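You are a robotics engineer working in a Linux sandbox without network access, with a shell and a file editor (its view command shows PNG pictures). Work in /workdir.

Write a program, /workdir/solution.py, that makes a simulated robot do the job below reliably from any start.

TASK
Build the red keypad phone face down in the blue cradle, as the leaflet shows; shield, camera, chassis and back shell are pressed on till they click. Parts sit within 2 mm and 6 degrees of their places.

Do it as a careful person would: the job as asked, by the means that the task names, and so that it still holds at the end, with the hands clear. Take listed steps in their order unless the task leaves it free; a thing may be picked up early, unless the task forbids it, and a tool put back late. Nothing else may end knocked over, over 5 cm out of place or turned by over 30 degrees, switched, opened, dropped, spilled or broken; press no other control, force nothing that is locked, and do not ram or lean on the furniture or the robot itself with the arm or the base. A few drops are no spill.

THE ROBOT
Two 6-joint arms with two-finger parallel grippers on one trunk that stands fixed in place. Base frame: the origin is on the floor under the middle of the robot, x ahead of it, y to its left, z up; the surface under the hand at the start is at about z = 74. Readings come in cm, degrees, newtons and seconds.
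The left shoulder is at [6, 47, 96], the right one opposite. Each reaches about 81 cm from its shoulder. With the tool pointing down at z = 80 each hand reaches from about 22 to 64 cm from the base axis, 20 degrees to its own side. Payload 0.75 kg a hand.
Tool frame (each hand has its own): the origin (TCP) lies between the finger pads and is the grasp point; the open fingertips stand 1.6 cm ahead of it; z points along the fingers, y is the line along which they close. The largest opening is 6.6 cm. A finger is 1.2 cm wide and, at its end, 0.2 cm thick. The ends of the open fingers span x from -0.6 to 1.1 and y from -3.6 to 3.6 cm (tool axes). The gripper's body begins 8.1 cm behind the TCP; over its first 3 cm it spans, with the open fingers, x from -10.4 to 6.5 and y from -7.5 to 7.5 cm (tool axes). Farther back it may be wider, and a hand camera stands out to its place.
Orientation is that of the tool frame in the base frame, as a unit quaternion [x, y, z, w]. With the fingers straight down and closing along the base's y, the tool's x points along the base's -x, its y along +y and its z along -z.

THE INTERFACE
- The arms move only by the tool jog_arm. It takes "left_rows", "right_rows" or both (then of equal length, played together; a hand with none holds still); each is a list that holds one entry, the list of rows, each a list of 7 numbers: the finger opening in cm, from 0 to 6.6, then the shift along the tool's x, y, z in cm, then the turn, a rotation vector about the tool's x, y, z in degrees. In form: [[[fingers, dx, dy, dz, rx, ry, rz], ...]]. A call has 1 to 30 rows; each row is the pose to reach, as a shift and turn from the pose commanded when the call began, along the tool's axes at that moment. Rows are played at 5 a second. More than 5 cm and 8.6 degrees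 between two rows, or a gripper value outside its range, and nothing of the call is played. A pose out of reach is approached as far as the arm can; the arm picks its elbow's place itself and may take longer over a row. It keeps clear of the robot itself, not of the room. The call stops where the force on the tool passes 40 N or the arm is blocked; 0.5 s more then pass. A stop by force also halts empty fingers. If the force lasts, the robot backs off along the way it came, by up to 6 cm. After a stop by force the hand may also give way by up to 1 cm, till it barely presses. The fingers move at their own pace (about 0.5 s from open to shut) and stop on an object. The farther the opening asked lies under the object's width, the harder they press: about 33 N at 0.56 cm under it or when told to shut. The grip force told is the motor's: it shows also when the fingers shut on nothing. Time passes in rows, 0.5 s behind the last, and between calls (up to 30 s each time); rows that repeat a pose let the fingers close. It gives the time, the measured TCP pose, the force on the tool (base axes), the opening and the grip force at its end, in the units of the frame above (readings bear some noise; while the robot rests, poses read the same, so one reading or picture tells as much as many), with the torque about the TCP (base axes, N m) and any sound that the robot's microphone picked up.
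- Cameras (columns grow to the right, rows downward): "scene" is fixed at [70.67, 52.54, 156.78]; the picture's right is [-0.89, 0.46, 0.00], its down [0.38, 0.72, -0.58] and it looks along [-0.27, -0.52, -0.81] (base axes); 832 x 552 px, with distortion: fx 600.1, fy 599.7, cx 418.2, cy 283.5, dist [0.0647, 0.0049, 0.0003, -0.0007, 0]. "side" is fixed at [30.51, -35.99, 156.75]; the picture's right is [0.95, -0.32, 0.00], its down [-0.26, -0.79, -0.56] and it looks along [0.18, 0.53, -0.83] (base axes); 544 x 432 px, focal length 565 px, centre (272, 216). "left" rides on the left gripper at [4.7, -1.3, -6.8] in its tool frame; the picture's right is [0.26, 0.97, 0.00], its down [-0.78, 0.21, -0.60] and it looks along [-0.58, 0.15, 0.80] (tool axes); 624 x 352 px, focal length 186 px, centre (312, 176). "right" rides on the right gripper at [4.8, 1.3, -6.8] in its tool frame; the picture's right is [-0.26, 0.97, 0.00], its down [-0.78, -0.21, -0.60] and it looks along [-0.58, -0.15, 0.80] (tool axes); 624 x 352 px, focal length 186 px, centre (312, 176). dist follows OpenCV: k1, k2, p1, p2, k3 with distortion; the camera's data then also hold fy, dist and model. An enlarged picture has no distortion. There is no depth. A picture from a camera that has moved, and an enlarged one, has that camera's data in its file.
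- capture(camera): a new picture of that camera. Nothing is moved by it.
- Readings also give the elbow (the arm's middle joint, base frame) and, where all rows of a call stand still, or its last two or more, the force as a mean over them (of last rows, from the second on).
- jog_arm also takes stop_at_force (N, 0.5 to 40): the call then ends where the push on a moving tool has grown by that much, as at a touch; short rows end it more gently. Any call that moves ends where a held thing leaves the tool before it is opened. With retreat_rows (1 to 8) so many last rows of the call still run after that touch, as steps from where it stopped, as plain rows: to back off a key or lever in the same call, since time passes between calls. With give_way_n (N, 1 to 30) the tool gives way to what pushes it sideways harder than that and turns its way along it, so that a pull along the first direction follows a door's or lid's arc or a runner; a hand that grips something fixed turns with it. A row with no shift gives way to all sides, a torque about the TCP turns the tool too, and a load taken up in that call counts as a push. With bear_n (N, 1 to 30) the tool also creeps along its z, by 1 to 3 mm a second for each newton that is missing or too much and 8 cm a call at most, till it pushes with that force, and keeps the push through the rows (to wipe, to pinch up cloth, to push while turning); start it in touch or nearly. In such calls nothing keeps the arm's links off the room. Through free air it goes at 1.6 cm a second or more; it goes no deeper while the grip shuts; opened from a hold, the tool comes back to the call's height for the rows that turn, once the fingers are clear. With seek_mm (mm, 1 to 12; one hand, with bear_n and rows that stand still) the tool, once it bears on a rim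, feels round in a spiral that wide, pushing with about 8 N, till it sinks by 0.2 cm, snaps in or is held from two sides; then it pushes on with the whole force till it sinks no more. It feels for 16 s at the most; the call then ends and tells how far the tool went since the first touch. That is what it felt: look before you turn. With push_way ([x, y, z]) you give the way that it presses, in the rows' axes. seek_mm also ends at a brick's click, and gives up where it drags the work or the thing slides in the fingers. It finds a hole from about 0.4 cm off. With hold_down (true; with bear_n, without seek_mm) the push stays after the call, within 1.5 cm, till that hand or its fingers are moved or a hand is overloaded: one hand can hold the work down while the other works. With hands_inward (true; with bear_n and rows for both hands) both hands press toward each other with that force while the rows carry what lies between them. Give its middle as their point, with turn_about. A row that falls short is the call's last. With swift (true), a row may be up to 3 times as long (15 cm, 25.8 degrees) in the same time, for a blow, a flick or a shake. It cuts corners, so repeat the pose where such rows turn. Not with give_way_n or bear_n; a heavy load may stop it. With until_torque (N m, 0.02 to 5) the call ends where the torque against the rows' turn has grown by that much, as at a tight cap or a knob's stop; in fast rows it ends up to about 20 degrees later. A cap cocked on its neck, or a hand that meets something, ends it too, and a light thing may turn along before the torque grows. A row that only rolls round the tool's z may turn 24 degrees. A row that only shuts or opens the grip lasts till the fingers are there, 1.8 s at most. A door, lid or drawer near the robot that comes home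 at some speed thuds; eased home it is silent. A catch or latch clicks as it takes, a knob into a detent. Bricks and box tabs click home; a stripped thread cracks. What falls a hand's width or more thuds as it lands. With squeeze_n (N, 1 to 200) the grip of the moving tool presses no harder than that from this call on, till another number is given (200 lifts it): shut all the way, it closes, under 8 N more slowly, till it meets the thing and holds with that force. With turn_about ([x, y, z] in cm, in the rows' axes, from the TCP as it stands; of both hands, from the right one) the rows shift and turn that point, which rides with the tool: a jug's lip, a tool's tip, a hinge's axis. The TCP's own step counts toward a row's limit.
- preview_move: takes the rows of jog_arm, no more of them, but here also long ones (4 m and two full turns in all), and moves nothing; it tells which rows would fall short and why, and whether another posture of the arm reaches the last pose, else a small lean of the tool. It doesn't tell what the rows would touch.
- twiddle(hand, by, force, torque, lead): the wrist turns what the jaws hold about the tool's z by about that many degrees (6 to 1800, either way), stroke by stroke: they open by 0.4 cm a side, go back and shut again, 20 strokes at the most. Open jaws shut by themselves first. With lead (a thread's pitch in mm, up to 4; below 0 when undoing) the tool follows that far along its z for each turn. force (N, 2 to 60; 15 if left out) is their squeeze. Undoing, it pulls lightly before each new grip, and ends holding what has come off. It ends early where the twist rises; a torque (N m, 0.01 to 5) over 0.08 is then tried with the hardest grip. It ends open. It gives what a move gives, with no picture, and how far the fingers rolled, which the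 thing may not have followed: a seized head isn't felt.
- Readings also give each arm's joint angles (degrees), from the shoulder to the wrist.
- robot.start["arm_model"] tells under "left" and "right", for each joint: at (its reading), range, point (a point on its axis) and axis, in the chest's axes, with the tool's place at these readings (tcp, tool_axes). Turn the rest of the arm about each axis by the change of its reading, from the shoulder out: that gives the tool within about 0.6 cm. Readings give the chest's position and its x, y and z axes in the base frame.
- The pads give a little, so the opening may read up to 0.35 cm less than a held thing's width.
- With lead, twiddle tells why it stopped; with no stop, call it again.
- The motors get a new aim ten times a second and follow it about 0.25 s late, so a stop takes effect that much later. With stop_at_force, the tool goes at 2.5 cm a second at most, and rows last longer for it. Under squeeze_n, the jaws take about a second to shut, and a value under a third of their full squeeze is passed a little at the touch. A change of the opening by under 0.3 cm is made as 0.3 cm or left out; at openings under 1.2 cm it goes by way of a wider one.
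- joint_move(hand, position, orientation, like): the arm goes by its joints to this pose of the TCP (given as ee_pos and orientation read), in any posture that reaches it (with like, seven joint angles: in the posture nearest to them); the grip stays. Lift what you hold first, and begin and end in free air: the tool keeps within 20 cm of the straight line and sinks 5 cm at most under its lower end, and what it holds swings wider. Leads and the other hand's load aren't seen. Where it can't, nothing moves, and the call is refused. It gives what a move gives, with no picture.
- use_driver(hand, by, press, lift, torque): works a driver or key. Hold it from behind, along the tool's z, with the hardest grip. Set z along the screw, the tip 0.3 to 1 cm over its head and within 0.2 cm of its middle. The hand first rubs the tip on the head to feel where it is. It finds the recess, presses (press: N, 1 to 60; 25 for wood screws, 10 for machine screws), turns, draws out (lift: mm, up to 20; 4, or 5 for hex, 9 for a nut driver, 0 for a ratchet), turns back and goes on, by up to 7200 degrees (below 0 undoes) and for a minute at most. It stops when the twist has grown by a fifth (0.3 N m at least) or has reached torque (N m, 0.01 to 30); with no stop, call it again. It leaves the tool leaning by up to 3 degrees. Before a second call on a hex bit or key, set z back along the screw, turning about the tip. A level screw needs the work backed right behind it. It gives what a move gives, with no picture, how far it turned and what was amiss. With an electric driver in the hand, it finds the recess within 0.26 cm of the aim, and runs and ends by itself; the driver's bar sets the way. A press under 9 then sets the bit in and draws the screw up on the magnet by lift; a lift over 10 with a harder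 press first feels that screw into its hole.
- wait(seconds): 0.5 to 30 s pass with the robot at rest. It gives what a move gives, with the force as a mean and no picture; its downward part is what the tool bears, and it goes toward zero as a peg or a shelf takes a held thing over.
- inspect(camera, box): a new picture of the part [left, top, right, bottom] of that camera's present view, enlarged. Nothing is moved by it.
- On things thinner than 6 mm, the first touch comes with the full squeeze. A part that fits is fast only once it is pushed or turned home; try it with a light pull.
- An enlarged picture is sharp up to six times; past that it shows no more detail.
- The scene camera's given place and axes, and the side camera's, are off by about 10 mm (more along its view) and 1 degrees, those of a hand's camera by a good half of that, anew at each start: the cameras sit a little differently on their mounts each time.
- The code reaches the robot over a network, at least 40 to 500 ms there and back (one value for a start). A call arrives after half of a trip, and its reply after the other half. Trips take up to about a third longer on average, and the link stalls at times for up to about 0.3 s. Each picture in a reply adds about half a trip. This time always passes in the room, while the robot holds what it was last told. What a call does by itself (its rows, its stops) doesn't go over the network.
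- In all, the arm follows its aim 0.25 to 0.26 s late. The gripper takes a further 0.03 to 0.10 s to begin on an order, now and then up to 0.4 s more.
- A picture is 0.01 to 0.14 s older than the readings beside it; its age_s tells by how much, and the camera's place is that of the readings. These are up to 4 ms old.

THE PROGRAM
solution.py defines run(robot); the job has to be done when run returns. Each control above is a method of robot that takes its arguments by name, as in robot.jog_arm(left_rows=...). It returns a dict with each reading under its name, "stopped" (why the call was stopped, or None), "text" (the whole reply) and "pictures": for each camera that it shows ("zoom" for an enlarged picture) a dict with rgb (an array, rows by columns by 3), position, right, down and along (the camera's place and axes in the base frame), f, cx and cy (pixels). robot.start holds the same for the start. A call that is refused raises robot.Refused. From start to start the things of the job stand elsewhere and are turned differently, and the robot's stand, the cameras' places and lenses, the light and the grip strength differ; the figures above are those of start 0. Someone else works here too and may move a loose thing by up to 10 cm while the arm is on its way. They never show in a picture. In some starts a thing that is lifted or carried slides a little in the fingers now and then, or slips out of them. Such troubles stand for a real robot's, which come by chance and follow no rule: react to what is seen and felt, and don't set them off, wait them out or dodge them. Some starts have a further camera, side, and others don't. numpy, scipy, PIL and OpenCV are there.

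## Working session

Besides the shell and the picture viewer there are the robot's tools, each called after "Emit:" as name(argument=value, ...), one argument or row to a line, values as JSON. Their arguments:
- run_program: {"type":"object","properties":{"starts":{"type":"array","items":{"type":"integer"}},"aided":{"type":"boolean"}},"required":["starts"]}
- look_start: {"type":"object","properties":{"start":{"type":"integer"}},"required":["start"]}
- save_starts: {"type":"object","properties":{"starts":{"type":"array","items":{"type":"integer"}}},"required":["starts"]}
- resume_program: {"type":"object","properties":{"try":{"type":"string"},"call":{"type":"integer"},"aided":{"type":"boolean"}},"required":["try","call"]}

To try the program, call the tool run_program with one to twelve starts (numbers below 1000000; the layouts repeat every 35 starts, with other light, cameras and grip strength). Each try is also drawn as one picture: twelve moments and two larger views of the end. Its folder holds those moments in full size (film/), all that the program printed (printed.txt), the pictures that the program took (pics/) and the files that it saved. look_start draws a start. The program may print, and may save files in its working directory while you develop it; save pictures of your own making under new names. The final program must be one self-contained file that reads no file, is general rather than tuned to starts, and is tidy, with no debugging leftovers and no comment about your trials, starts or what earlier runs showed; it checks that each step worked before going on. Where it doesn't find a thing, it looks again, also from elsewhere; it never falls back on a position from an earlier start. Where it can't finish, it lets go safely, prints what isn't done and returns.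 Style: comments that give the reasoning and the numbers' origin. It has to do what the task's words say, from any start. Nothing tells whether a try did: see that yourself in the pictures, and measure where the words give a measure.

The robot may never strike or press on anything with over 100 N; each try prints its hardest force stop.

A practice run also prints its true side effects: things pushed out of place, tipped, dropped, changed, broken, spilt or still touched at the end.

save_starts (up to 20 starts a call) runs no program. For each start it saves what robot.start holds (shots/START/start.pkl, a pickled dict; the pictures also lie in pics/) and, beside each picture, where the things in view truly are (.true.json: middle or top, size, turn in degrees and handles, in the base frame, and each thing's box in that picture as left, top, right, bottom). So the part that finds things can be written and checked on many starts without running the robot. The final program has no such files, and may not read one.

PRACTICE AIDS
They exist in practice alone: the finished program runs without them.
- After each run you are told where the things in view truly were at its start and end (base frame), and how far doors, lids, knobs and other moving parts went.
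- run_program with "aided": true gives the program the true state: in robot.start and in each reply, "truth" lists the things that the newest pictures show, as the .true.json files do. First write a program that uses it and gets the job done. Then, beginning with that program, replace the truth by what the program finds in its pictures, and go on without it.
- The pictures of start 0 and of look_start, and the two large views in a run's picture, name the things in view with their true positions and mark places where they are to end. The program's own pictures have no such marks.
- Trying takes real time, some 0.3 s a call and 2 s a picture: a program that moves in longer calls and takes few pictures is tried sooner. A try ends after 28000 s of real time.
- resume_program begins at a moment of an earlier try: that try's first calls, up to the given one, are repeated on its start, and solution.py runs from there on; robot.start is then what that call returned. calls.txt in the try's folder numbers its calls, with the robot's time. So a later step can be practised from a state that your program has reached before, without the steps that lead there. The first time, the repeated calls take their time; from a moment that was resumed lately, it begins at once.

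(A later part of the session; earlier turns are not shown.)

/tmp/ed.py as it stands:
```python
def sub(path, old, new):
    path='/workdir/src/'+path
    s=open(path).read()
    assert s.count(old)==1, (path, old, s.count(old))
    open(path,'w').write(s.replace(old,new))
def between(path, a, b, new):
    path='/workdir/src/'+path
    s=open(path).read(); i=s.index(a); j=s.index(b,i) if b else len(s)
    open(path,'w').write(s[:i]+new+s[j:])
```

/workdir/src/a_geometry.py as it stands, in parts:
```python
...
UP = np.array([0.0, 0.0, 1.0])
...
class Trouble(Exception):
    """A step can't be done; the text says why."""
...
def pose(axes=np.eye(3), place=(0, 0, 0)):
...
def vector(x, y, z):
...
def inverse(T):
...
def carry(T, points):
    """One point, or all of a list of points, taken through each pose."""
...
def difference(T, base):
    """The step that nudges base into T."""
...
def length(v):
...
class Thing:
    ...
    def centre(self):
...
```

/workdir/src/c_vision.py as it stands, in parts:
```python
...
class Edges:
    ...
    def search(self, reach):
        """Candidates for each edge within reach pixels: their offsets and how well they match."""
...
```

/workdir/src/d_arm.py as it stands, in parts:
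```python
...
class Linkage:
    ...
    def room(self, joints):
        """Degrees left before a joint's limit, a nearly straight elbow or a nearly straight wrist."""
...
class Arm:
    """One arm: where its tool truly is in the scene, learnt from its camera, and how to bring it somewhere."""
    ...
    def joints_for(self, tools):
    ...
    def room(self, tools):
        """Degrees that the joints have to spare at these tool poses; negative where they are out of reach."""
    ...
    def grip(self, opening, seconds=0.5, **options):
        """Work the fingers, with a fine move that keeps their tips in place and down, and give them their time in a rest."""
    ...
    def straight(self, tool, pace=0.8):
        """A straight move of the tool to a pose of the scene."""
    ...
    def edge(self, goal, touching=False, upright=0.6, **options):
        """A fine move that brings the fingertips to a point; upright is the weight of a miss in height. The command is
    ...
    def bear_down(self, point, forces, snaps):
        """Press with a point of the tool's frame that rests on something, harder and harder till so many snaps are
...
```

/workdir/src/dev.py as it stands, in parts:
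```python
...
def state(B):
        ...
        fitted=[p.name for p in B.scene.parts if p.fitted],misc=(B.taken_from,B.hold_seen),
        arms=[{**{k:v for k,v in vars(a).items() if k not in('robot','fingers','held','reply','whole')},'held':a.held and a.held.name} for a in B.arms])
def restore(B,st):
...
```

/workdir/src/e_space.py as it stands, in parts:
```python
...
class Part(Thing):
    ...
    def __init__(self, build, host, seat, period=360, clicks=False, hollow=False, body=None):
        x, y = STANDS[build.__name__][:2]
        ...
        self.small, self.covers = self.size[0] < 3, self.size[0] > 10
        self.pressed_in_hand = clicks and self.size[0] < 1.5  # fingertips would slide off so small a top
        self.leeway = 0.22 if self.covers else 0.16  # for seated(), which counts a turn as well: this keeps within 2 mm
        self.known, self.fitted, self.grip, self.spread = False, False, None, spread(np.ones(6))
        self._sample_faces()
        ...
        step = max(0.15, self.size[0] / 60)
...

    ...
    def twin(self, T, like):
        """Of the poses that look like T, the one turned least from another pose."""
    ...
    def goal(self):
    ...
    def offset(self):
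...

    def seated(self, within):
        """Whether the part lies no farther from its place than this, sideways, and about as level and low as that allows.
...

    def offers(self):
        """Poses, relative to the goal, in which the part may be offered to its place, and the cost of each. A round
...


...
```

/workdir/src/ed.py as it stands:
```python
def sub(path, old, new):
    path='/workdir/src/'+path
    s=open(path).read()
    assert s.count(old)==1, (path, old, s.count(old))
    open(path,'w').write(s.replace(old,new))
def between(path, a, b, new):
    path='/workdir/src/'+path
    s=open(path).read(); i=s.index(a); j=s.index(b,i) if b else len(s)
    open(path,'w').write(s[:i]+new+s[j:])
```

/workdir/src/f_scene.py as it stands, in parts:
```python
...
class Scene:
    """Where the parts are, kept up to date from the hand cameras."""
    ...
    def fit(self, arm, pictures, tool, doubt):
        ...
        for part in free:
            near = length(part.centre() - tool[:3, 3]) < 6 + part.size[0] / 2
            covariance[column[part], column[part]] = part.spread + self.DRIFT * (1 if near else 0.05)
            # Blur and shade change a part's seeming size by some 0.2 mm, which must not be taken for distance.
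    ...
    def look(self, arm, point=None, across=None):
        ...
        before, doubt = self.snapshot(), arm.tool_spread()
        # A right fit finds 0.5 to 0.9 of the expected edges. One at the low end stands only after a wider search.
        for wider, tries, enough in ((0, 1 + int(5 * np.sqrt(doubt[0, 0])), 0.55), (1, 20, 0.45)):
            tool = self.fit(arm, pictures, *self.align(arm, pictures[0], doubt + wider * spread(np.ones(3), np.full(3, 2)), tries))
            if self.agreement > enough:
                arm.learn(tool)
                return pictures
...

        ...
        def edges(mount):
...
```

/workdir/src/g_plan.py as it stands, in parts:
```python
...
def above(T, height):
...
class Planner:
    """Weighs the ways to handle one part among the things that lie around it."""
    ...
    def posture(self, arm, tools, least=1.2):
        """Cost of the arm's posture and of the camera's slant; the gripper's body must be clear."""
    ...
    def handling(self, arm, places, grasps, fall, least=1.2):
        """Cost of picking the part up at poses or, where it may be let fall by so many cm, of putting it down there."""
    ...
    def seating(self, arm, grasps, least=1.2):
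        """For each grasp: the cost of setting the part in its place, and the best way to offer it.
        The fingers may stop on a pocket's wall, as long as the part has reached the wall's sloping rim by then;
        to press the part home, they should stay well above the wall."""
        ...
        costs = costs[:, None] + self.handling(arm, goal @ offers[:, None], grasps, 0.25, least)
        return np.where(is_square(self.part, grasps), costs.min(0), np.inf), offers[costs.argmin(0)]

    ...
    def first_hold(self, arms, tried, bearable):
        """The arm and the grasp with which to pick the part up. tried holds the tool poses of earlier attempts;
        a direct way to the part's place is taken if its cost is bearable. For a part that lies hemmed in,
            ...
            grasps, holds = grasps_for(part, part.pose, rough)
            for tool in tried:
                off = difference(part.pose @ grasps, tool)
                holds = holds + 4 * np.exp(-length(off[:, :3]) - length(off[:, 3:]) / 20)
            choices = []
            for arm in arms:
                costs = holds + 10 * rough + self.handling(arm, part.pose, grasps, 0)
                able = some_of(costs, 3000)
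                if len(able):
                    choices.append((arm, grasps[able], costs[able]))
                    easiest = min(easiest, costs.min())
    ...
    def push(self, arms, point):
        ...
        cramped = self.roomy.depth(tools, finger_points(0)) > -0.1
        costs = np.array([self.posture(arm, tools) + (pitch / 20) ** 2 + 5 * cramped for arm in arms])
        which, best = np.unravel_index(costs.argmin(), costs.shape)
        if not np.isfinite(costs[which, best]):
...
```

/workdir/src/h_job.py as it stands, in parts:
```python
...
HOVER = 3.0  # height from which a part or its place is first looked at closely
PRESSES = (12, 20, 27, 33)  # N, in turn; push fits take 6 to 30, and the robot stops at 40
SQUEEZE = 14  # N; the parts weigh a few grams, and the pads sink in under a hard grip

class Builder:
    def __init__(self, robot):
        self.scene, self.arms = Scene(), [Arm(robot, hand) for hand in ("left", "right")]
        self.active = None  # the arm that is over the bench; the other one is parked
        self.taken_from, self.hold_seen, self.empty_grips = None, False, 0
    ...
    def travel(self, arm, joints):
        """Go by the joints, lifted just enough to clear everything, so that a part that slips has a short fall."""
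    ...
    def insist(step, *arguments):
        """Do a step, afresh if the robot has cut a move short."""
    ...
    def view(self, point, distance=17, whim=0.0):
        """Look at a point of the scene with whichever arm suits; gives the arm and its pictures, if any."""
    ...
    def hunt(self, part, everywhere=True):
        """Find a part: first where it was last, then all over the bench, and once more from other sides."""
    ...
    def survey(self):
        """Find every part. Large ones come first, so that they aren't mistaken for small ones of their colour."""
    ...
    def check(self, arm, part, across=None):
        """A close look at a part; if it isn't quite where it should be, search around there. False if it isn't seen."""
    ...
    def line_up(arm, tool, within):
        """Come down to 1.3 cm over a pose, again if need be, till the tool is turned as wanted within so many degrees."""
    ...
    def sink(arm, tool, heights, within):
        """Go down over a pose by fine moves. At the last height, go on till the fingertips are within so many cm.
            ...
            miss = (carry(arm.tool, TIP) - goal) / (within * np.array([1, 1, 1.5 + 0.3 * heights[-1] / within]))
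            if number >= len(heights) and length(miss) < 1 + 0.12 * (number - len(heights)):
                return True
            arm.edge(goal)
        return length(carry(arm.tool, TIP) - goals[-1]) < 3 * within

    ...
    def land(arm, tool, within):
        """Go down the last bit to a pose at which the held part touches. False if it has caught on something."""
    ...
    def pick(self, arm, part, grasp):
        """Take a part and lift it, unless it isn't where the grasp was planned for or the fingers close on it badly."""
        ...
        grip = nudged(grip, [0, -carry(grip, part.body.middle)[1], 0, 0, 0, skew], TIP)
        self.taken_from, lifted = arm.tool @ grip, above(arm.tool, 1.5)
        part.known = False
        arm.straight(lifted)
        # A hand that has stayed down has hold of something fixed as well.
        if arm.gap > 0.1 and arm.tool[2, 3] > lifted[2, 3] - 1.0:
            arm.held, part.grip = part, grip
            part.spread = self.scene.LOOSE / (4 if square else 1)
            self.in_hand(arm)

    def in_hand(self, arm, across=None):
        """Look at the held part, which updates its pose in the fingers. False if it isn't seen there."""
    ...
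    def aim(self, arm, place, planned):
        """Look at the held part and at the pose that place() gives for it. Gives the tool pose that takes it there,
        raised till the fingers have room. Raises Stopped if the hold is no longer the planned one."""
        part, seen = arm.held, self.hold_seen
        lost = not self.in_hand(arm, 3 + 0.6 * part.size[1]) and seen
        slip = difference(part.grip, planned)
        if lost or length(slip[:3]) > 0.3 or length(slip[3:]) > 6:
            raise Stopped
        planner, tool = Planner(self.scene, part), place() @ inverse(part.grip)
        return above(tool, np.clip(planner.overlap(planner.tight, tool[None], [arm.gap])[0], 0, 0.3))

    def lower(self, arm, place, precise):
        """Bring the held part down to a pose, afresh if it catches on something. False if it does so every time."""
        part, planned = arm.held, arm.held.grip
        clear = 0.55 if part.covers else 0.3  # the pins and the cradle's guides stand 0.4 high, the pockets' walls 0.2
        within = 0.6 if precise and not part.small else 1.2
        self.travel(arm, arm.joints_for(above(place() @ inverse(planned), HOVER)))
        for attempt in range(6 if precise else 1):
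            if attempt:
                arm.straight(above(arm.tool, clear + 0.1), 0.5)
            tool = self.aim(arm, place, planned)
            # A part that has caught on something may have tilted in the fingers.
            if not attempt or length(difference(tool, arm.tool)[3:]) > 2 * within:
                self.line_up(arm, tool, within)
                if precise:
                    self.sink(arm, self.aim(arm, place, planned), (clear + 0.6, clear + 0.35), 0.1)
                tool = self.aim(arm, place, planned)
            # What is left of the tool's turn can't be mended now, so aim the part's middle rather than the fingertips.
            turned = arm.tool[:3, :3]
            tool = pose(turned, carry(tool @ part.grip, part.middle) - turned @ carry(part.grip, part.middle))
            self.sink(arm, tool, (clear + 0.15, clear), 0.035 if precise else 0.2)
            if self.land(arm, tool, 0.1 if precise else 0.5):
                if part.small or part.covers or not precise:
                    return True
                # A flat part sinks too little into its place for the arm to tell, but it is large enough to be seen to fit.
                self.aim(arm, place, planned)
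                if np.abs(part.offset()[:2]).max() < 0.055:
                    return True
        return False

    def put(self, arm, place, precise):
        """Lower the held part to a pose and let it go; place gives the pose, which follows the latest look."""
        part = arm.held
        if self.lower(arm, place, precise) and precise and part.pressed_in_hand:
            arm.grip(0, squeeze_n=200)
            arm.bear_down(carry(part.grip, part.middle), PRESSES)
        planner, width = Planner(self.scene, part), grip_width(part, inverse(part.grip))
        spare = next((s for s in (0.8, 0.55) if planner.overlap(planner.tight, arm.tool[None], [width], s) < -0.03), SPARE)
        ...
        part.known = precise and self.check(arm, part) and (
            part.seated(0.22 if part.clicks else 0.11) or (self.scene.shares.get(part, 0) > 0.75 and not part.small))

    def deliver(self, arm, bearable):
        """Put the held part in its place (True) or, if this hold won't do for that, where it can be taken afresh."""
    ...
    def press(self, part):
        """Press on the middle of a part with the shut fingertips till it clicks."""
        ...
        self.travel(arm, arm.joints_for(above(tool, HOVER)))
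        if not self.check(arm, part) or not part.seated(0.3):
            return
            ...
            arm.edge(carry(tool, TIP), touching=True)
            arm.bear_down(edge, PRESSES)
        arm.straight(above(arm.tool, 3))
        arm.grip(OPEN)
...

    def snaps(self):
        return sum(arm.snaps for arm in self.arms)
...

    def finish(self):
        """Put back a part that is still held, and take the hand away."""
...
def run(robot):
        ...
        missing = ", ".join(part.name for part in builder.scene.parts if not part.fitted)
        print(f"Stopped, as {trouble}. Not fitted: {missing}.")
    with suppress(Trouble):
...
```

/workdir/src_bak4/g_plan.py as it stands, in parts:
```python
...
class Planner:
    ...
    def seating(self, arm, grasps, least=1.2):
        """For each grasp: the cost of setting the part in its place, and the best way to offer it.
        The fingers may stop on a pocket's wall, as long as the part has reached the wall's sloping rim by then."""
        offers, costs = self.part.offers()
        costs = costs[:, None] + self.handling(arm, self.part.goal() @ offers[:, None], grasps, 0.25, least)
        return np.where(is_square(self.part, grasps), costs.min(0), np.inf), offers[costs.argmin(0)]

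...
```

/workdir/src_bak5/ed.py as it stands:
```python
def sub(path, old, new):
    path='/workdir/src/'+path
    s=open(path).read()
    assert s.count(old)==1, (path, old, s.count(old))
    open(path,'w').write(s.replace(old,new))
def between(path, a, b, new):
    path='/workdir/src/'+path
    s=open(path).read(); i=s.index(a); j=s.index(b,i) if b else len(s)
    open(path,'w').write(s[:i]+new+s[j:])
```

```bash
cd /workdir; ./py - <<'EOF'
from ed import *
# 1
sub('h_job.py','''        self.scene, self.arms = Scene(), [Arm(robot, hand) for hand in ("left", "right")]
''','''        left, right = Arm(robot, "left"), Arm(robot, "right")
        left.other, right.other = right, left
        self.scene, self.arms = Scene(), [left, right]
''')
sub('dev.py',"('robot','fingers','held','reply','whole')","('robot','fingers','held','reply','whole','other')")
# 2
sub('e_space.py','''        self.pressed_in_hand = clicks and self.size[0] < 1.5  # fingertips would slide off so small a top
''','')
between('g_plan.py','''        The fingers may stop on a pocket's wall, as long as''','''        return np.where(is_square''','''        The fingers may stop on a pocket's wall, as long as the part has reached the wall's sloping rim by then."""
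        offers, costs = self.part.offers()
        costs = costs[:, None] + self.handling(arm, self.part.goal() @ offers[:, None], grasps, 0.25, least)
''')
sub('h_job.py','''        if self.lower(arm, place, precise) and precise and part.pressed_in_hand:
            arm.grip(0, squeeze_n=200)
            arm.bear_down(carry(part.grip, part.middle), PRESSES)
''','''        self.lower(arm, place, precise)
''')
# 3
between('e_space.py','    def seated(self, within):','    def offers(self):','''    def seated(self, within, degrees=3.3):
        """Whether the part lies no farther from its place than this, sideways, and about as level and low as that allows.
        The pockets leave 0.5 mm all round, and a part that has caught on a wall lies at least twice as far to one side.
        The smallest parts can lie turned by more than the task allows even in their pockets, hence the second limit."""
        off, radius, rise = self.offset(), self.size[:2].max() / 2, 0.7 * (within - 0.1)
        aside = length(off[:2]) + 0.7 * radius * abs(np.radians(off[5])) - 0.02 * self.small
        level = length(off[3:5]) < 0.7 + np.degrees(rise / radius) and abs(off[2]) < 0.1 + 1.5 * rise + 0.15 / radius
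        return bool(aside < within and abs(off[5]) < degrees and level)

    def passable(self):
        """Whether the part lies within the task's 2 mm and 6 degrees, less what the measurement may be off."""
        return self.seated(0.22 if self.covers else 0.16, 5)

''')
sub('e_space.py','''        self.leeway = 0.22 if self.covers else 0.16  # for seated(), which counts a turn as well: this keeps within 2 mm
''','')
# 5
sub('g_plan.py','''        costs = np.array([self.posture(arm, tools) + (pitch / 20) ** 2 + 5 * cramped for arm in arms])
''','''        # For the hardest press the shoulder's command has to lead by some 4 degrees.
        costs = np.array([self.posture(arm, tools) + 2 * np.maximum(5.5 - arm.room(tools), 0) ** 2 for arm in arms])
        costs += (pitch / 20) ** 2 + 5 * cramped
''')
sub('h_job.py','''        raised till the fingers have room. Raises Stopped if the hold is no longer the planned one."""
        part, seen = arm.held, self.hold_seen
        lost = not self.in_hand(arm, 3 + 0.6 * part.size[1]) and seen
        slip = difference(part.grip, planned)
        if lost or length(slip[:3]) > 0.3 or length(slip[3:]) > 6:
            raise Stopped
        planner, tool = Planner(self.scene, part), place() @ inverse(part.grip)
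''','''        raised till the fingers have room. Raises Stopped if the hold or the reach is no longer as planned."""
        part, seen = arm.held, self.hold_seen
        lost = not self.in_hand(arm, 3 + 0.6 * part.size[1]) and seen
        slip, tool = difference(part.grip, planned), place() @ inverse(part.grip)
        if lost or length(slip[:3]) > 0.3 or length(slip[3:]) > 6 or arm.room(tool) < 0:
            raise Stopped
        planner = Planner(self.scene, part)
''')
# 6
sub('g_plan.py','''        """The arm and the grasp with which to pick the part up. tried holds the tool poses of earlier attempts;''',
'''        """The arm and the grasp with which to pick the part up. tried holds those of earlier attempts;''')
sub('g_plan.py','''            for tool in tried:
                off = difference(part.pose @ grasps, tool)
                holds = holds + 4 * np.exp(-length(off[:, :3]) - length(off[:, 3:]) / 20)
            choices = []
            for arm in arms:
                costs = holds + 10 * rough + self.handling(arm, part.pose, grasps, 0)
''','''            choices = []
            for arm in arms:
                costs = holds + 10 * rough + self.handling(arm, part.pose, grasps, 0)
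                for off in [difference(grasps, grasp) for user, grasp in tried if user is arm]:
                    costs += 4 * np.exp(-length(off[:, :3]) - length(off[:, 3:]) / 20)
''')
sub('h_job.py','''            if number >= len(heights) and length(miss) < 1 + 0.12 * (number - len(heights)):
                return True
            arm.edge(goal)
''','''            repeats = number - len(heights)
            if repeats >= 0 and length(miss) < 1 + 0.12 * repeats:
                return True
            arm.edge(goal, upright=np.clip(0.6 + 0.3 * repeats, 0.6, 2))
''')
sub('h_job.py','''        self.taken_from, lifted = arm.tool @ grip, above(arm.tool, 1.5)
        part.known = False
        arm.straight(lifted)
        # A hand that has stayed down has hold of something fixed as well.
        if arm.gap > 0.1 and arm.tool[2, 3] > lifted[2, 3] - 1.0:
            arm.held, part.grip = part, grip
            part.spread = self.scene.LOOSE / (4 if square else 1)
            self.in_hand(arm)
''','''        tool, part.known, self.taken_from = arm.tool, False, arm.tool @ grip
        # A hand that stays down has hold of something fixed as well.
        for height in (1.5, 2.5):
            arm.straight(above(tool, height))
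            if arm.gap > 0.1 and arm.tool[2, 3] > tool[2, 3] + 0.5:
                arm.held, part.grip = part, grip
                part.spread = self.scene.LOOSE / (4 if square else 1)
                self.in_hand(arm)
                return
''')
between('h_job.py','    def lower(self, arm, place, precise):','    def put(self','''    def lower(self, arm, place, precise):
        """Bring the held part down to a pose, afresh if it catches on something."""
        part, planned = arm.held, arm.held.grip
        clear = 0.55 if part.covers else 0.3  # the pins and the cradle's guides stand 0.4 high, the pockets' walls 0.2
        within = 0.6 if precise and not part.small else 1.2
        self.travel(arm, arm.joints_for(above(place() @ inverse(planned), HOVER)))
        for attempt, aside in enumerate(ASIDE if precise else ASIDE[:1]):
            if attempt:
                arm.straight(above(arm.tool, clear + 0.1), 0.5)
            tool = self.aim(arm, place, planned)
            # A part that has caught on something may have tilted in the fingers.
            if not attempt or length(difference(tool, arm.tool)[3:]) > 2 * within:
                self.line_up(arm, tool, within)
                if precise:
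                    self.sink(arm, self.aim(arm, place, planned), (clear + 0.6, clear + 0.35), 0.1)
                tool = self.aim(arm, place, planned)
            # What is left of the tool's turn can't be mended now, so aim the part's middle rather than the fingertips.
            turned = arm.tool[:3, :3]
            tool = pose(turned, carry(tool @ part.grip, part.middle) - turned @ carry(part.grip, part.middle) + aside)
            self.sink(arm, tool, (clear + 0.15, clear), 0.035 if precise else 0.2)
            if self.land(arm, tool, 0.1 if precise else 0.5):
                if part.small or part.covers or not precise:
                    return
                # A flat part sinks too little into its place for the arm to tell, but it is large enough to be seen to fit.
                self.aim(arm, place, planned)
                if np.abs(part.offset()[:2]).max() < 0.055:
                    return

''')
sub('h_job.py','''SQUEEZE = 14''','''# Where to aim, try by try, beside a place. If a part catches three times, the place may be seen a little off.
ASIDE = 0.08 * vector([0, 0, 0, 1, 0, -1, 0, 0], [0, 0, 0, 0, 1, 0, -1, 0], 0)
SQUEEZE = 14''')
# 7
sub('f_scene.py','''            near = length(part.centre() - tool[:3, 3]) < 6 + part.size[0] / 2
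            covariance''','''            # Little shows of what lies under a held cover, and the cover's own edges must not draw it along.
            near = length(part.centre() - tool[:3, 3]) < 6 + part.size[0] / 2
            near &= part is arm.held or not (arm.held and arm.held.covers)
            covariance''')
sub('f_scene.py','''        # A right fit finds 0.5 to 0.9 of the expected edges. One at the low end stands only after a wider search.
''','''        # A right fit finds 0.5 to 0.9 of the expected edges. One at the low end stands only after a wider search,
        # and a poor one only if even that search comes back to where the joints say the tool is.
''')
sub('f_scene.py','''            if self.agreement > enough:
''','''            off = difference(tool, arm.tool)
            if self.agreement > (0.25 if wider and length(off[:3]) < 0.2 and length(off[3:]) < 0.6 else enough):
''')
# 4
sub('h_job.py','''            arm.bear_down(edge, PRESSES)
''','''            arm.bear_down(edge, PRESSES, max(self.clicks_lacking(part), 1))
''')
between('h_job.py','    def snaps(self):','    def finish(self):','''    def clicks_lacking(self, part):
        """How many of the push fits up to this part have not been heard to go home, or have popped out since."""
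        parts = self.scene.parts
        return sum(each.clicks for each in parts[:parts.index(part) + 1]) - sum(arm.snaps for arm in self.arms)

    def fit(self, part):
        """Bring one part into its place. Each round goes on from what is known of the part by then."""
        tried, puts, presses, lacking = [], 0, 0, self.clicks_lacking(part)
        for _ in range(70):
            # The more holds have failed, the more awkward a direct way to the place may be.
            bearable = 9 + 3 * len(tried)
            with suppress(Stopped):
                if self.active and self.active.held:
                    puts += self.deliver(self.active, bearable)
                elif part.clicks and self.clicks_lacking(part) < (lacking if presses > 1 else 1):
                    part.pose, part.known, part.spread = part.twin(part.goal(), part.pose), True, self.scene.LYING / 4
                    return
                elif not part.known:
                    self.hunt(part)
                elif not part.clicks and (part.passable() if part.fitted or puts > 2 else part.seated(0.11)):
                    return
                elif part.clicks and part.seated(0.3, 3.3 if puts < 4 else 5) and presses < 2:
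                    presses += 1
                    self.press(part)
                else:
                    tried, presses = tried + [Planner(self.scene, part).first_hold(self.arms, tried, bearable)], 0
                    self.pick(tried[-1][0], part, tried[-1][1])
        raise Trouble(f"the {part.name} does not go into its place")

    def confirm(self, parts):
        """Make sure that parts are still in their places, before they get covered."""
        arm = self.view(2 * UP, 15)[0]
        for part in parts:
            if not part.clicks:
                part.known = self.check(arm, part) and part.passable()

    def build(self):
        self.survey()
        bare = []
        for part in self.scene.parts:
            if part.covers and bare:
                self.insist(self.confirm, bare)
                for earlier in bare:
                    if not earlier.known:
                        self.fit(earlier)
                    elif earlier.clicks and earlier.small and self.clicks_lacking(bare[-1]) > 0:
                        self.insist(self.press, earlier)
                bare = []
            self.fit(part)
            part.fitted = True
            bare.append(part)

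''')
sub('h_job.py','''        if not self.check(arm, part) or not part.seated(0.3):''','''        if not self.check(arm, part) or not part.seated(0.3, 5):''')
sub('h_job.py','''            part.seated(0.22 if part.clicks else 0.11) or''','''            part.seated(0.22 if part.clicks else 0.11, 20) or''')
EOF
grep -n "leeway\|pressed_in_hand\|\.snaps()" src/[a-h]_*.py src/dev.py src/simplan.py
```

```text
(no output)
```

```bash
cd /workdir; ./py - <<'EOF'
from ed import *
sub('h_job.py','''part.seated(0.22 if part.clicks else 0.11, 20) or''','''part.seated(0.22 if part.clicks else 0.11) or''')
sub('h_job.py','''        tried, puts, presses, lacking = [], 0, 0, self.clicks_lacking(part)
''','''        tried, puts, presses, lacking = [], 0, 0, 1
''')
sub('h_job.py','''                    presses += 1
                    self.press(part)
''','''                    presses, lacking = presses + 1, lacking if presses else self.clicks_lacking(part)
                    self.press(part)
''')
sub('h_job.py','''            bare.append(part)

''','''            bare.append(part)
        if self.clicks_lacking(bare[-1]) > 0:
            raise Trouble("one of the push fits has come loose again")

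''')
sub('h_job.py','''        print(f"Stopped, as {trouble}. Not fitted: {missing}.")''','''        print(f"Not finished: {trouble}." + f" Not fitted: {missing}." * bool(missing))''')
EOF
python3 mk.py; cat src/simplan.py | head -40
```

```text
# kinematic test of the planner: parts dropped along their way, handled till seated
from offl import *
import json,time
def setup(s):
    class R: start=pickle.load(open(f'/workdir/shots/{s}/start.pkl','rb'))
    T,o=dev.layout_truth(s); S=Scene(); arms=[Arm(R,h) for h in ('left','right')]
    for a in arms: a.base=shift(*o); a.errors[6:12]=DICE.normal(0,3,6)
    for p in S.parts:
        p.known=True
        if p.name in T: t=T[p.name]; p.pose=shift(*(np.r_[t['centre'][:2],t['foot_top_z'][0]]-o))@spin(2,t['yaw']+90)
    return S,arms,o
def settle(p,T,rel):
    T=rel.rest(p,T[None],.03)[0][0]
    for k in range(60):
        a=min(6,20/p.size[0])*(1 if k<35 else .25); st=DICE.normal(0,1,(60,6))*[.015,.015,0,a,a,a/5]; st[0]=0
        C=rel.rest(p,nudged(T,st,carry(T,p.middle)),.03)[0]; T=C[np.argmin(carry(C,p.middle)[:,2]+.3*length(st[:,:2]))]
    return T
def kind(T):
    t=tilt(T); return 'up' if t<4 else 'down' if t>176 else 'side' if abs(t-90)<4 else f'lean{t:.0f}'
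def desc(P,arm,T,g):
    t=T@g; return f"{arm.hand[0]}{180-tilt(t):.0f}/{float(arm.room(t)):.0f}"
def handle(S,arms,p,most=7):
    txt=''; rel=Relief(S.things(p))
    for n in range(most):
        P=Planner(S,p)
        try: arm,g=P.first_hold(arms,[],9+4*n)
        except Trouble as e: return None,txt+' NOHOLD'
        c,seat=P.seating(arm,g[None]); txt+=' '+desc(P,arm,p.pose,g)
        if c[0]<12+4*n: return n+1,txt+f' seat{c[0]:.0f}'
        c,_,_,pl=P.detour(arms,[(arm,g[None],np.zeros(1))])
        if pl is None: return None,txt+' NOPUT'
        p.pose=settle(p,pl,rel); txt+=f'>{kind(p.pose)}({p.pose[0,3]:.0f},{p.pose[1,3]:.0f})'
    return None,txt+' LONG'
if __name__=='__main__':
    mode,seed,N=sys.argv[1],int(sys.argv[2]),int(sys.argv[3]); rng=np.random.default_rng(seed); stats=[]; t0=time.time()
    for it in range(N):
        s=int(rng.integers(35)); S,arms,o=setup(s); k=int(rng.integers(14))
        if mode=='small': k=int(rng.choice([3,4,6,7,8,10,11]))
        if mode=='big': k=int(rng.choice([0,1,2,5,9,12,13]))
        for q in S.parts[:k]: q.pose=q.goal()
```

Emit:
run_program(
  starts=[73,42],
)

```text
start 73: the program ran to its end; ended at 1665 s after 1182 calls; force stops 0; side effects: none; picture: runs/037_start73/film.png
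truly, at the start (base frame, cm): front housing middle [58.0, 7.0, 75.6], turned -90.0 degrees; display module middle [45.5, 23.8, 75.3], turned -90.0 degrees; rubber keypad middle [45.5, 7.0, 75.4], turned -90.0 degrees; earpiece capsule middle [49.0, 16.2, 74.6], turned -99.0 degrees; blue microphone middle [44.0, -23.1, 74.6], turned -95.0 degrees; green main board middle [57.7, -13.1, 75.3], turned -86.0 degrees; brass buzzer motor middle [47.0, -10.7, 74.6], turned -92.0 degrees; round loudspeaker middle [53.7, 23.9, 74.7], turned -93.0 degrees; white torch lamp middle [46.0, 16.6, 74.7], turned -77.0 degrees; yellow battery middle [45.5, -27.2, 75.4], turned -90.0 degrees; processor shield middle [48.6, -19.7, 74.6], turned -88.0 degrees; camera module middle [61.8, -29.0, 74.9], turned -102.0 degrees; grey chassis middle [58.0, 16.0, 75.7], turned -90.0 degrees; red back shell middle [58.0, -22.0, 75.5], turned -90.0 degrees; stage clip middle [45.3, -41.0, 75.8], turned -90.0 degrees; microscope column middle [62.0, -39.8, 83.3], turned -90.0 degrees
truly, at the end (base frame, cm): front housing middle [51.5, -3.0, 75.9], turned -90.0 degrees; display module middle [53.5, -3.0, 75.8], turned -90.0 degrees; rubber keypad middle [48.6, -3.0, 75.7], turned -90.0 degrees; earpiece capsule middle [56.8, -3.0, 75.8], turned -90.0 degrees; blue microphone middle [46.0, -3.0, 75.8], turned -90.0 degrees; green main board middle [58.5, 2.4, 76.1], turned 154.0 degrees; brass buzzer motor middle [47.0, -10.7, 74.6], turned -92.0 degrees; round loudspeaker middle [53.7, 23.9, 74.7], turned -93.0 degrees; white torch lamp middle [46.0, 16.6, 74.7], turned -77.0 degrees; yellow battery middle [45.5, -27.2, 75.4], turned -90.0 degrees; processor shield middle [59.7, 4.9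, 75.8], turned 155.0 degrees; camera module middle [56.3, -3.8, 76.6], turned 178.0 degrees; grey chassis middle [58.0, 16.0, 75.7], turned -90.0 degrees; red back shell middle [58.0, -22.0, 75.5], turned -90.0 degrees; stage clip middle [45.3, -41.0, 75.8], turned -90.0 degrees; stage clip middle [45.3, -46.5, 75.8], turned -90.0 degrees
survey: ok
TROUBLE the camera is nowhere to be seen
calls 1182 t 1665 real 2223 cpu 312 stops [574] fitted 7

start 42: the program ran to its end; ended at 1715 s after 1437 calls; force stops 0; side effects: none; picture: runs/037_start42/film.png
truly, at the start (base frame, cm): front housing middle [58.0, 12.0, 75.6], turned -90.0 degrees; display module middle [45.5, 28.8, 75.3], turned -90.0 degrees; rubber keypad middle [45.5, 12.0, 75.4], turned -90.0 degrees; earpiece capsule middle [49.3, 18.4, 74.6], turned -64.0 degrees; blue microphone middle [44.9, -17.9, 74.6], turned -103.0 degrees; green main board middle [58.0, -8.0, 75.3], turned -90.0 degrees; brass buzzer motor middle [43.9, -8.3, 74.6], turned -92.0 degrees; round loudspeaker middle [57.6, 27.5, 74.7], turned -74.0 degrees; white torch lamp middle [45.5, 18.0, 75.4], turned -90.0 degrees; yellow battery middle [44.7, -22.2, 75.4], turned -95.0 degrees; processor shield middle [48.4, -14.8, 74.6], turned -99.0 degrees; camera module middle [52.0, -24.0, 74.9], turned -75.0 degrees; grey chassis middle [58.0, 21.0, 75.7], turned -90.0 degrees; red back shell middle [58.0, -17.0, 75.5], turned -90.0 degrees; stage clip middle [45.3, -36.0, 75.8], turned -90.0 degrees; stage clip middle [45.3, -41.5, 75.8], turned -90.0 degrees
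truly, at the end (base frame, cm): front housing middle [51.5, 2.0, 75.9], turned -90.0 degrees; display module middle [53.6, 2.0, 75.8], turned -90.0 degrees; rubber keypad middle [48.6, 2.0, 75.7], turned -90.0 degrees; earpiece capsule middle [56.9, 2.0, 75.8], turned -90.0 degrees; blue microphone middle [46.0, 2.0, 75.8], turned -90.0 degrees; green main board middle [51.6, 2.0, 76.2], turned -90.0 degrees; brass buzzer motor middle [46.9, 0.7, 76.3], turned -62.0 degrees; round loudspeaker middle [47.2, 2.0, 77.0], turned -8.0 degrees; white torch lamp middle [56.2, 3.6, 77.0], turned 166.0 degrees; yellow battery middle [52.0, 2.0, 77.0], turned -90.0 degrees; processor shield middle [48.8, 2.0, 76.3], turned -90.0 degrees; camera module middle [56.4, 2.0, 76.6], turned -90.0 degrees; grey chassis middle [51.5, 2.0, 76.3], turned -90.0 degrees; red back shell middle [51.5, 2.0, 77.1], turned -90.0 degrees; stage clip middle [45.3, -41.5, 75.8], turned -90.0 degrees; stage clip middle [45.3, -36.0, 75.8], turned -90.0 degrees
survey: ok
calls 1437 t 1715 real 2305 cpu 204 stops [149] fitted 14
```

```bash
cd /workdir; python3 src/brief.py '037*'; awk '/===== camera/{f=1} f' runs/037_start73/log.txt | cut -c1-175 | grep -v "edge want\|resting" | head -110
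```

```text
037_start42 1436 displ@132:Pl[slip]hPlS^ keypa@299:PldhPlxPlS^ earpi@426:PlS^h micro@494:PrdhPrxPrS camer@724:PrdhPlCxhPrdhPlS!c lamp@1034:PlxPlCxhPldhPld~dC~dhPlS batte@1195:PrS^^^^[unconfirmed] louds@1372:h
037_start73 1180 displ@127:PldhPrS^^PrS earpi@508:PldhPrS[slip]hPrdhPrS~S^ board@742:PrS^^ camer@881:PrShPrS~S^Ch????????????????????O?L???O???O??? TROUBLE
[881 1095] ===== camera
[881 1095]  PICK camera (10.38 -26.06 0.42 h-12.5 t0.2) right lean24 camlowFalse room21.1 tip [-0.    0.    0.39] z0.19 w1.20
[885 1108]    fit#249 r agr0.74 inn [ 0.01 -0.03 -0.07  0.1   0.13  0.07] camer0.82
[886 1111]   straight miss [-0.08  0.05 -0.03  0.19 -0.15  0.06] band [ 0.   -0.02  0.36 -0.09 -0.18 -0.03]
[888 1111]    fit#250 r agr0.70 inn [ 0.    0.03  0.03 -0.06 -0.07 -0.08] camer0.81
[895 1122]   grip 0.0 gap 1.12 force 13.1 moved [ 0.07 -0.03 -0.03]
[896 1123]   straight miss [-0.1  -0.02 -0.18  0.09  0.22 -0.21] band [ 0.   -0.03  0.36 -0.09 -0.23  0.  ]
[898 1123]    fit#251 r agr0.68 inn [ 0.01 -0.02 -0.01 -0.01 -0.03 -0.03] camer0.78 grip [-0.09 -0.   -0.04 -0.07 -0.56 -0.13]
[898 1123]  picked True True gap 1.12 vs plan [ 0.16 -0.01  0.01  0.14 -1.24 -0.08]
[898 1123]  PUT camera (4.88 0.02 2.18 h0.1 t5.2) True room3.8
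[901 1129]    fit#252 r agr0.75 inn [ 0.04  0.03  0.01 -0.05  0.   -0.02] housi0.70 board0.79 camer0.68 grip [-0.    0.01  0.01 -0.26 -0.07 -0.14]
[901 1129]   aim [ 0.2  -0.01  2.82 -0.4   0.11  0.02] raised 0.0
[902 1132]   straight miss [-0.07 -0.08 -0.5  -0.51  0.32 -0.09] band [ 0.   -0.03  0.36 -0.09 -0.23  0.  ]
[904 1132]    fit#253 r agr0.73 inn [-0.02 -0.02 -0.02  0.01  0.04 -0.05] housi0.68 board0.76 camer0.73 grip [-0.   -0.    0.01  0.03 -0.07  0.  ]
[904 1132]   aim [ 0.08 -0.14  0.78 -0.45  0.26 -0.14] raised 0.0
[908 1136]    fit#254 r agr0.73 inn [ 0.01 -0.    0.03  0.02  0.   -0.01] housi0.62 board0.76 camer0.61 grip [-0.    0.    0.   -0.18 -0.02 -0.09]
[908 1136]   aim [ 0.19 -0.    0.58 -0.88  0.43  0.02] raised 0.0
[923 1153]   land [-0.04  0.15  0.04]
[925 1156]   grip 2.01 gap 2.01 force 0.1 moved [0.1  0.11 0.02]
[926 1158]   straight miss [ 0.15  0.18  0.14  0.5  -0.22 -0.08] band [-0.09 -0.06  0.37 -0.02 -0.43 -0.05]
[928 1161]   grip 3.71 gap 3.71 force 0.1 moved [0.08 0.06 0.19]
[930 1161]    fit#255 r agr0.71 inn [-0.02  0.04 -0.03 -0.03  0.06 -0.08] housi0.60 board0.72 camer0.66
[930 1161]     fit#256 r agr0.71 inn [ 0.   -0.01 -0.    0.02 -0.    0.02] housi0.61 board0.72 camer0.65
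[930 1161]    settle camera was [-0.16  0.15  0.06  9.74  7.39  0.38] 0.66 now 0.65
[930 1161]  put done True False (4.87 -0.04 2.13 h-4.2 t0.0) off [-0.03 -0.01 -0.    0.11  0.03 -4.36]
[930 1161]  hunt camera
[932 1164]   fit#257 r agr0.74 inn [-0.01  0.01  0.01  0.   -0.03 -0.03] housi0.69 board0.73 shiel0.84
[933 1164]    fit#259 r agr0.73 inn [ 0.01 -0.01 -0.    0.03  0.04 -0.01] housi0.64 board0.78 shiel0.84 camer0.54
[933 1164]    fit#260 r agr0.73 inn [ 0.01 -0.01 -0.    0.03  0.04 -0.01] housi0.64 board0.78 shiel0.84 camer0.56
[933 1164]     fit#261 r agr0.73 inn [ 0.01 -0.01 -0.    0.03  0.03 -0.01] housi0.64 board0.78 shiel0.84 camer0.56
[933 1164]     fit#262 r agr0.73 inn [ 0.01 -0.01 -0.    0.03  0.03 -0.01] housi0.65 board0.77 shiel0.84 camer0.55
[933 1164]    settle camera was [ 0.   -0.03  0.16  0.16 -0.09 12.13] 0.56 now 0.55
[933 1164]   find camera True (4.94 -0.05 2.15 h12.8 t0.3)
[935 1169]   fit#263 r agr0.72 inn [-0.01  0.01  0.01 -0.01 -0.04 -0.02] housi0.69 board0.70 shiel0.84 camer0.63
[936 1169]    fit#265 r agr0.72 inn [ 0.01 -0.01  0.    0.01  0.02 -0.  ] housi0.62 board0.76 shiel0.84 camer0.55
[936 1169]    fit#266 r agr0.73 inn [ 0.01 -0.01  0.    0.01  0.02 -0.  ] housi0.62 board0.76 shiel0.84 camer0.58
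[936 1169]     fit#267 r agr0.72 inn [ 0.01 -0.01  0.    0.01  0.02 -0.  ] housi0.63 board0.76 shiel0.84 camer0.54
[936 1169]    settle camera was [ 0.09 -0.02 -0.   -0.27 -3.11 14.38] 0.58 now 0.54
[936 1169]   find camera True (4.93 -0.06 2.16 h17.2 t0.4)
[936 1169]  PICK camera (4.93 -0.06 2.16 h17.2 t0.4) right lean40 camlowFalse room13.3 tip [ 0.13 -0.    0.58] z0.26 w1.20
[939 1174]    fit#268 r agr0.75 inn [ 0.03  0.01 -0.03  0.02  0.07  0.01] housi0.67 board0.78 camer0.61
[939 1174]     fit#269 r agr0.75 inn [-0.   -0.    0.   -0.   -0.01 -0.  ] housi0.68 board0.78 camer0.61
[939 1174]    settle camera was [ 0.01 -0.01  0.    0.03 -0.02 17.21] 0.61 now 0.61
[940 1178]   straight miss [-0.04 -0.03 -0.25  0.24  0.1   0.04] band [-0.09 -0.06  0.37 -0.02 -0.43 -0.05]
[942 1178]    fit#270 r agr0.67 inn [-0.01 -0.04  0.05 -0.15 -0.1  -0.14] housi0.49 board0.66 camer0.61
[942 1178]     fit#271 r agr0.69 inn [-0.01  0.02 -0.    0.03 -0.02  0.03] housi0.51 board0.67 camer0.60
[942 1178]    settle camera was [ 0.03 -0.02 -0.02  0.16  0.14 17.72] 0.61 now 0.60
[947 1187]   grip 0.0 gap 1.12 force 13.4 moved [-0.05  0.09 -0.09]
[948 1188]   straight miss [-0.12 -0.09 -0.41 -0.02  0.32  0.28] band [-0.08 -0.05  0.31 -0.01 -0.36 -0.07]
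[950 1188]    fit#272 r agr0.72 inn [-0.01  0.07 -0.03  0.11  0.04  0.13] housi0.59 board0.75 camer0.65 grip [-0.08 -0.02 -0.05 -0.62  2.56 -1.24]
[950 1188]  picked True True gap 1.12 vs plan [ 0.15 -0.05  0.01  1.54  2.5  -0.32]
[950 1188]  PUT camera (4.81 -0.06 2.17 h0.1 t0.6) True room7.0
[953 1192]    fit#273 r agr0.75 inn [ 0.04 -0.03 -0.   -0.01 -0.02 -0.02] housi0.73 board0.75 camer0.60 grip [ 0.    0.01  0.01 -0.23  0.27  0.03]
[953 1192]     fit#274 r agr0.75 inn [-0.   -0.   -0.    0.01  0.    0.  ] housi0.74 board0.74 camer0.74 grip [ 0.05  0.02  0.06  0.18  3.93 -0.45]
[953 1192]    refind camera [ 0.11 -0.    0.1   0.63 -7.62 -0.07]
[953 1192]   put REPLAN [ 0.16  0.01 -0.01  0.34  7.88  0.34] True
[953 1192]  PUT camera (4.79 -0.05 2.17 h0.2 t0.5) True room3.0
[956 1195]    fit#275 r agr0.74 inn [ 0.    0.01 -0.   -0.02 -0.01 -0.04] housi0.68 earpi0.60 board0.72 camer0.66 grip [ 0.    0.    0.01 -0.1   0.39 -0.14]
[956 1195]   aim [ 0.25  0.03  2.86  0.08 -0.51  0.21] raised 0.01
[957 1199]   straight miss [-0.13  0.05 -0.35  0.09  0.3   0.01] band [-0.08 -0.05  0.31 -0.01 -0.36 -0.07]
[959 1199]    fit#276 r agr0.73 inn [ 0.01 -0.    0.01 -0.01  0.01 -0.03] housi0.68 earpi0.67 board0.78 camer0.71 grip [-0.01  0.    0.01 -0.09 -0.04 -0.11]
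[959 1199]   aim [ 0.07  0.02  0.98 -0.07  0.14  0.14] raised 0.0
[966 1206]    fit#277 r agr0.71 inn [ 0.03  0.01 -0.01  0.01  0.02 -0.01] housi0.69 earpi0.60 board0.73 camer0.74 grip [-0.    0.    0.01 -0.14  0.04 -0.03]
[966 1206]   aim [ 0.29  0.09  0.91 -0.47  0.44  0.19] raised 0.0
[975 1220]   land CAUGHT [0.09 0.13 0.46]
[976 1222]   straight miss [ 0.08  0.05  0.18 -0.11 -0.   -0.  ] band [-0.06  0.06  0.04 -0.15 -0.01 -0.06]
[978 1222]    fit#278 r agr0.45 inn [-0.05  0.01  0.06 -0.2  -0.04  0.  ] housi0.36 earpi0.30 board0.15 camer0.62 grip [-0.    0.    0.01 -0.12  0.03 -0.01]
[978 1222]    fit#279 r agr0.45 inn [-0.05  0.01  0.07 -0.21 -0.04  0.  ] housi0.36 earpi0.30 board0.15 camer0.60 grip [-0.    0.    0.01 -0.12  0.03 -0.01]
[978 1222]   aim [ 0.34  0.15  1.16 -1.04  0.53 -0.21] raised 0.0
[985 1237]   land [ 0.07 -0.03  0.14]
[987 1239]   grip 2.02 gap 2.01 force 0.2 moved [-0.08 -0.02  0.02]
[988 1241]   straight miss [ 0.06  0.11  0.17  0.31 -0.25  0.23] band [-0.06 -0.03  0.31 -0.11 -0.15 -0.03]
[990 1244]   grip 3.72 gap 3.71 force 0.1 moved [-0.02 -0.08 -0.2 ]
[992 1244]    fit#280 r agr0.37 inn [ 0.05  0.05 -0.06  0.12  0.08  0.01] housi0.37 earpi0.31 board0.11 camer0.22
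[992 1244]    fit#281 r agr0.37 inn [ 0.06  0.05 -0.06  0.11  0.1   0.01] housi0.37 earpi0.31 board0.11 camer0.18
[992 1244]     fit#282 r agr0.38 inn [-0.    0.    0.    0.    0.   -0.01] housi0.37 earpi0.31 board0.12 camer0.23
[992 1244]    settle camera was [ 0.08  0.01  0.12 -1.13 -1.35 -0.31] 0.18 kept
[992 1244]   CHECK FAILED camera 0.17968393819461875
[992 1244]  put done True False (4.87 -0.05 2.27 h0.1 t2.1) off [ 0.08  0.01  0.12 -1.13 -1.35 -0.31]
[992 1244]  hunt camera
[994 1253]   fit#283 r agr0.52 inn [-0.03 -0.02  0.01  0.   -0.04 -0.03] housi0.53 board0.18 shiel0.11
[994 1253]   fit#284 r agr0.52 inn [-0.04 -0.02  0.01  0.01 -0.07 -0.03] housi0.53 board0.18 shiel0.11
[995 1253]    fit#286 r agr0.37 inn [ 0.    0.01  0.   -0.01  0.02  0.01] housi0.44 board0.18 shiel0.12 camer0.18
[995 1253]    fit#287 r agr0.38 inn [ 0.01  0.01 -0.   -0.    0.01  0.02] housi0.46 board0.18 shiel0.20 camer0.17
[998 1253]   find camera False (4.87 -0.05 2.27 h0.1 t2.1)
[1000 1265]   fit#291 r agr0.53 inn [ 0.03 -0.   -0.01 -0.03  0.02 -0.01] housi0.45 board0.21 shiel0.17
[1000 1265]   fit#292 r agr0.54 inn [ 0.03 -0.   -0.01 -0.03  0.04 -0.01] housi0.44 board0.22 shiel0.16
[1001 1265]    fit#294 r agr0.37 inn [ 0.01 -0.03 -0.    0.04 -0.    0.01] housi0.40 board0.18 shiel0.22 camer0.23
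[1001 1265]    fit#295 r agr0.37 inn [ 0.01 -0.03 -0.    0.04  0.    0.01] housi0.40 board0.18 shiel0.26 camer0.22
[1001 1265]     fit#296 r agr0.38 inn [ 0.01 -0.03  0.    0.04  0.01  0.  ] housi0.41 board0.18 shiel0.27 camer0.22
[1004 1265]   find camera False (4.87 -0.05 2.27 h0.1 t2.1)
[1006 1277]   fit#300 r agr0.63 inn [-0.01 -0.   -0.    0.02 -0.14 -0.02] 
[1007 1277]    fit#302 r agr0.50 inn [-0.    0.   -0.   -0.   -0.01 -0.  ] 
[1007 1277]    fit#303 r agr0.51 inn [-0.   -0.   -0.    0.01  0.   -0.  ] 
[1007 1277]     fit#304 r agr0.52 inn [ 0.   -0.   -0.    0.01  0.02  0.  ] 
[1009 1277]   find camera False (4.87 -0.05 2.27 h0.1 t2.1)
[1011 1284]   fit#307 r agr0.52 inn [ 0.04 -0.02  0.    0.01  0.13  0.04] 
[1011 1284]   fit#308 r agr0.53 inn [ 0.06 -0.02 -0.    0.03  0.19  0.02] 
[1013 1284]    fit#311 r agr0.41 inn [-0.   -0.    0.01  0.04 -0.02  0.06] 
[1013 1284]    fit#312 r agr0.43 inn [ 0.    0.01  0.01  0.03 -0.02  0.08] 
[1013 1284]     fit#313 r agr0.46 inn [ 0.01  0.    0.01  0.02 -0.05  0.02] 
[1013 1284]    refind camera [  0.28  -0.16   0.21  -3.97  22.11 -20.46]
[1013 1284]     fit#314 r agr0.46 inn [ 0.    0.    0.01  0.02 -0.06  0.05] 
[1015 1284]    fit#317 r agr0.44 inn [ 0.01 -0.   -0.   -0.01  0.01 -0.02] 
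[1015 1284]    fit#318 r agr0.44 inn [ 0.01  0.   -0.   -0.02  0.01 -0.01] 
[1015 1284]     fit#319 r agr0.45 inn [ 0.01  0.02  0.   -0.03  0.01  0.02] 
[1015 1284]   find camera False (4.87 -0.05 2.27 h0.1 t2.1)
[1017 1299]   fit#320 r agr0.55 inn [-0.02 -0.01 -0.02  0.03 -0.01 -0.13] 
[1017 1299]   fit#321 r agr0.55 inn [-0.03 -0.01 -0.02  0.06 -0.07 -0.15] 
[1020 1299]    fit#325 r agr0.40 inn [-0.   -0.   -0.    0.    0.    0.01] 
```

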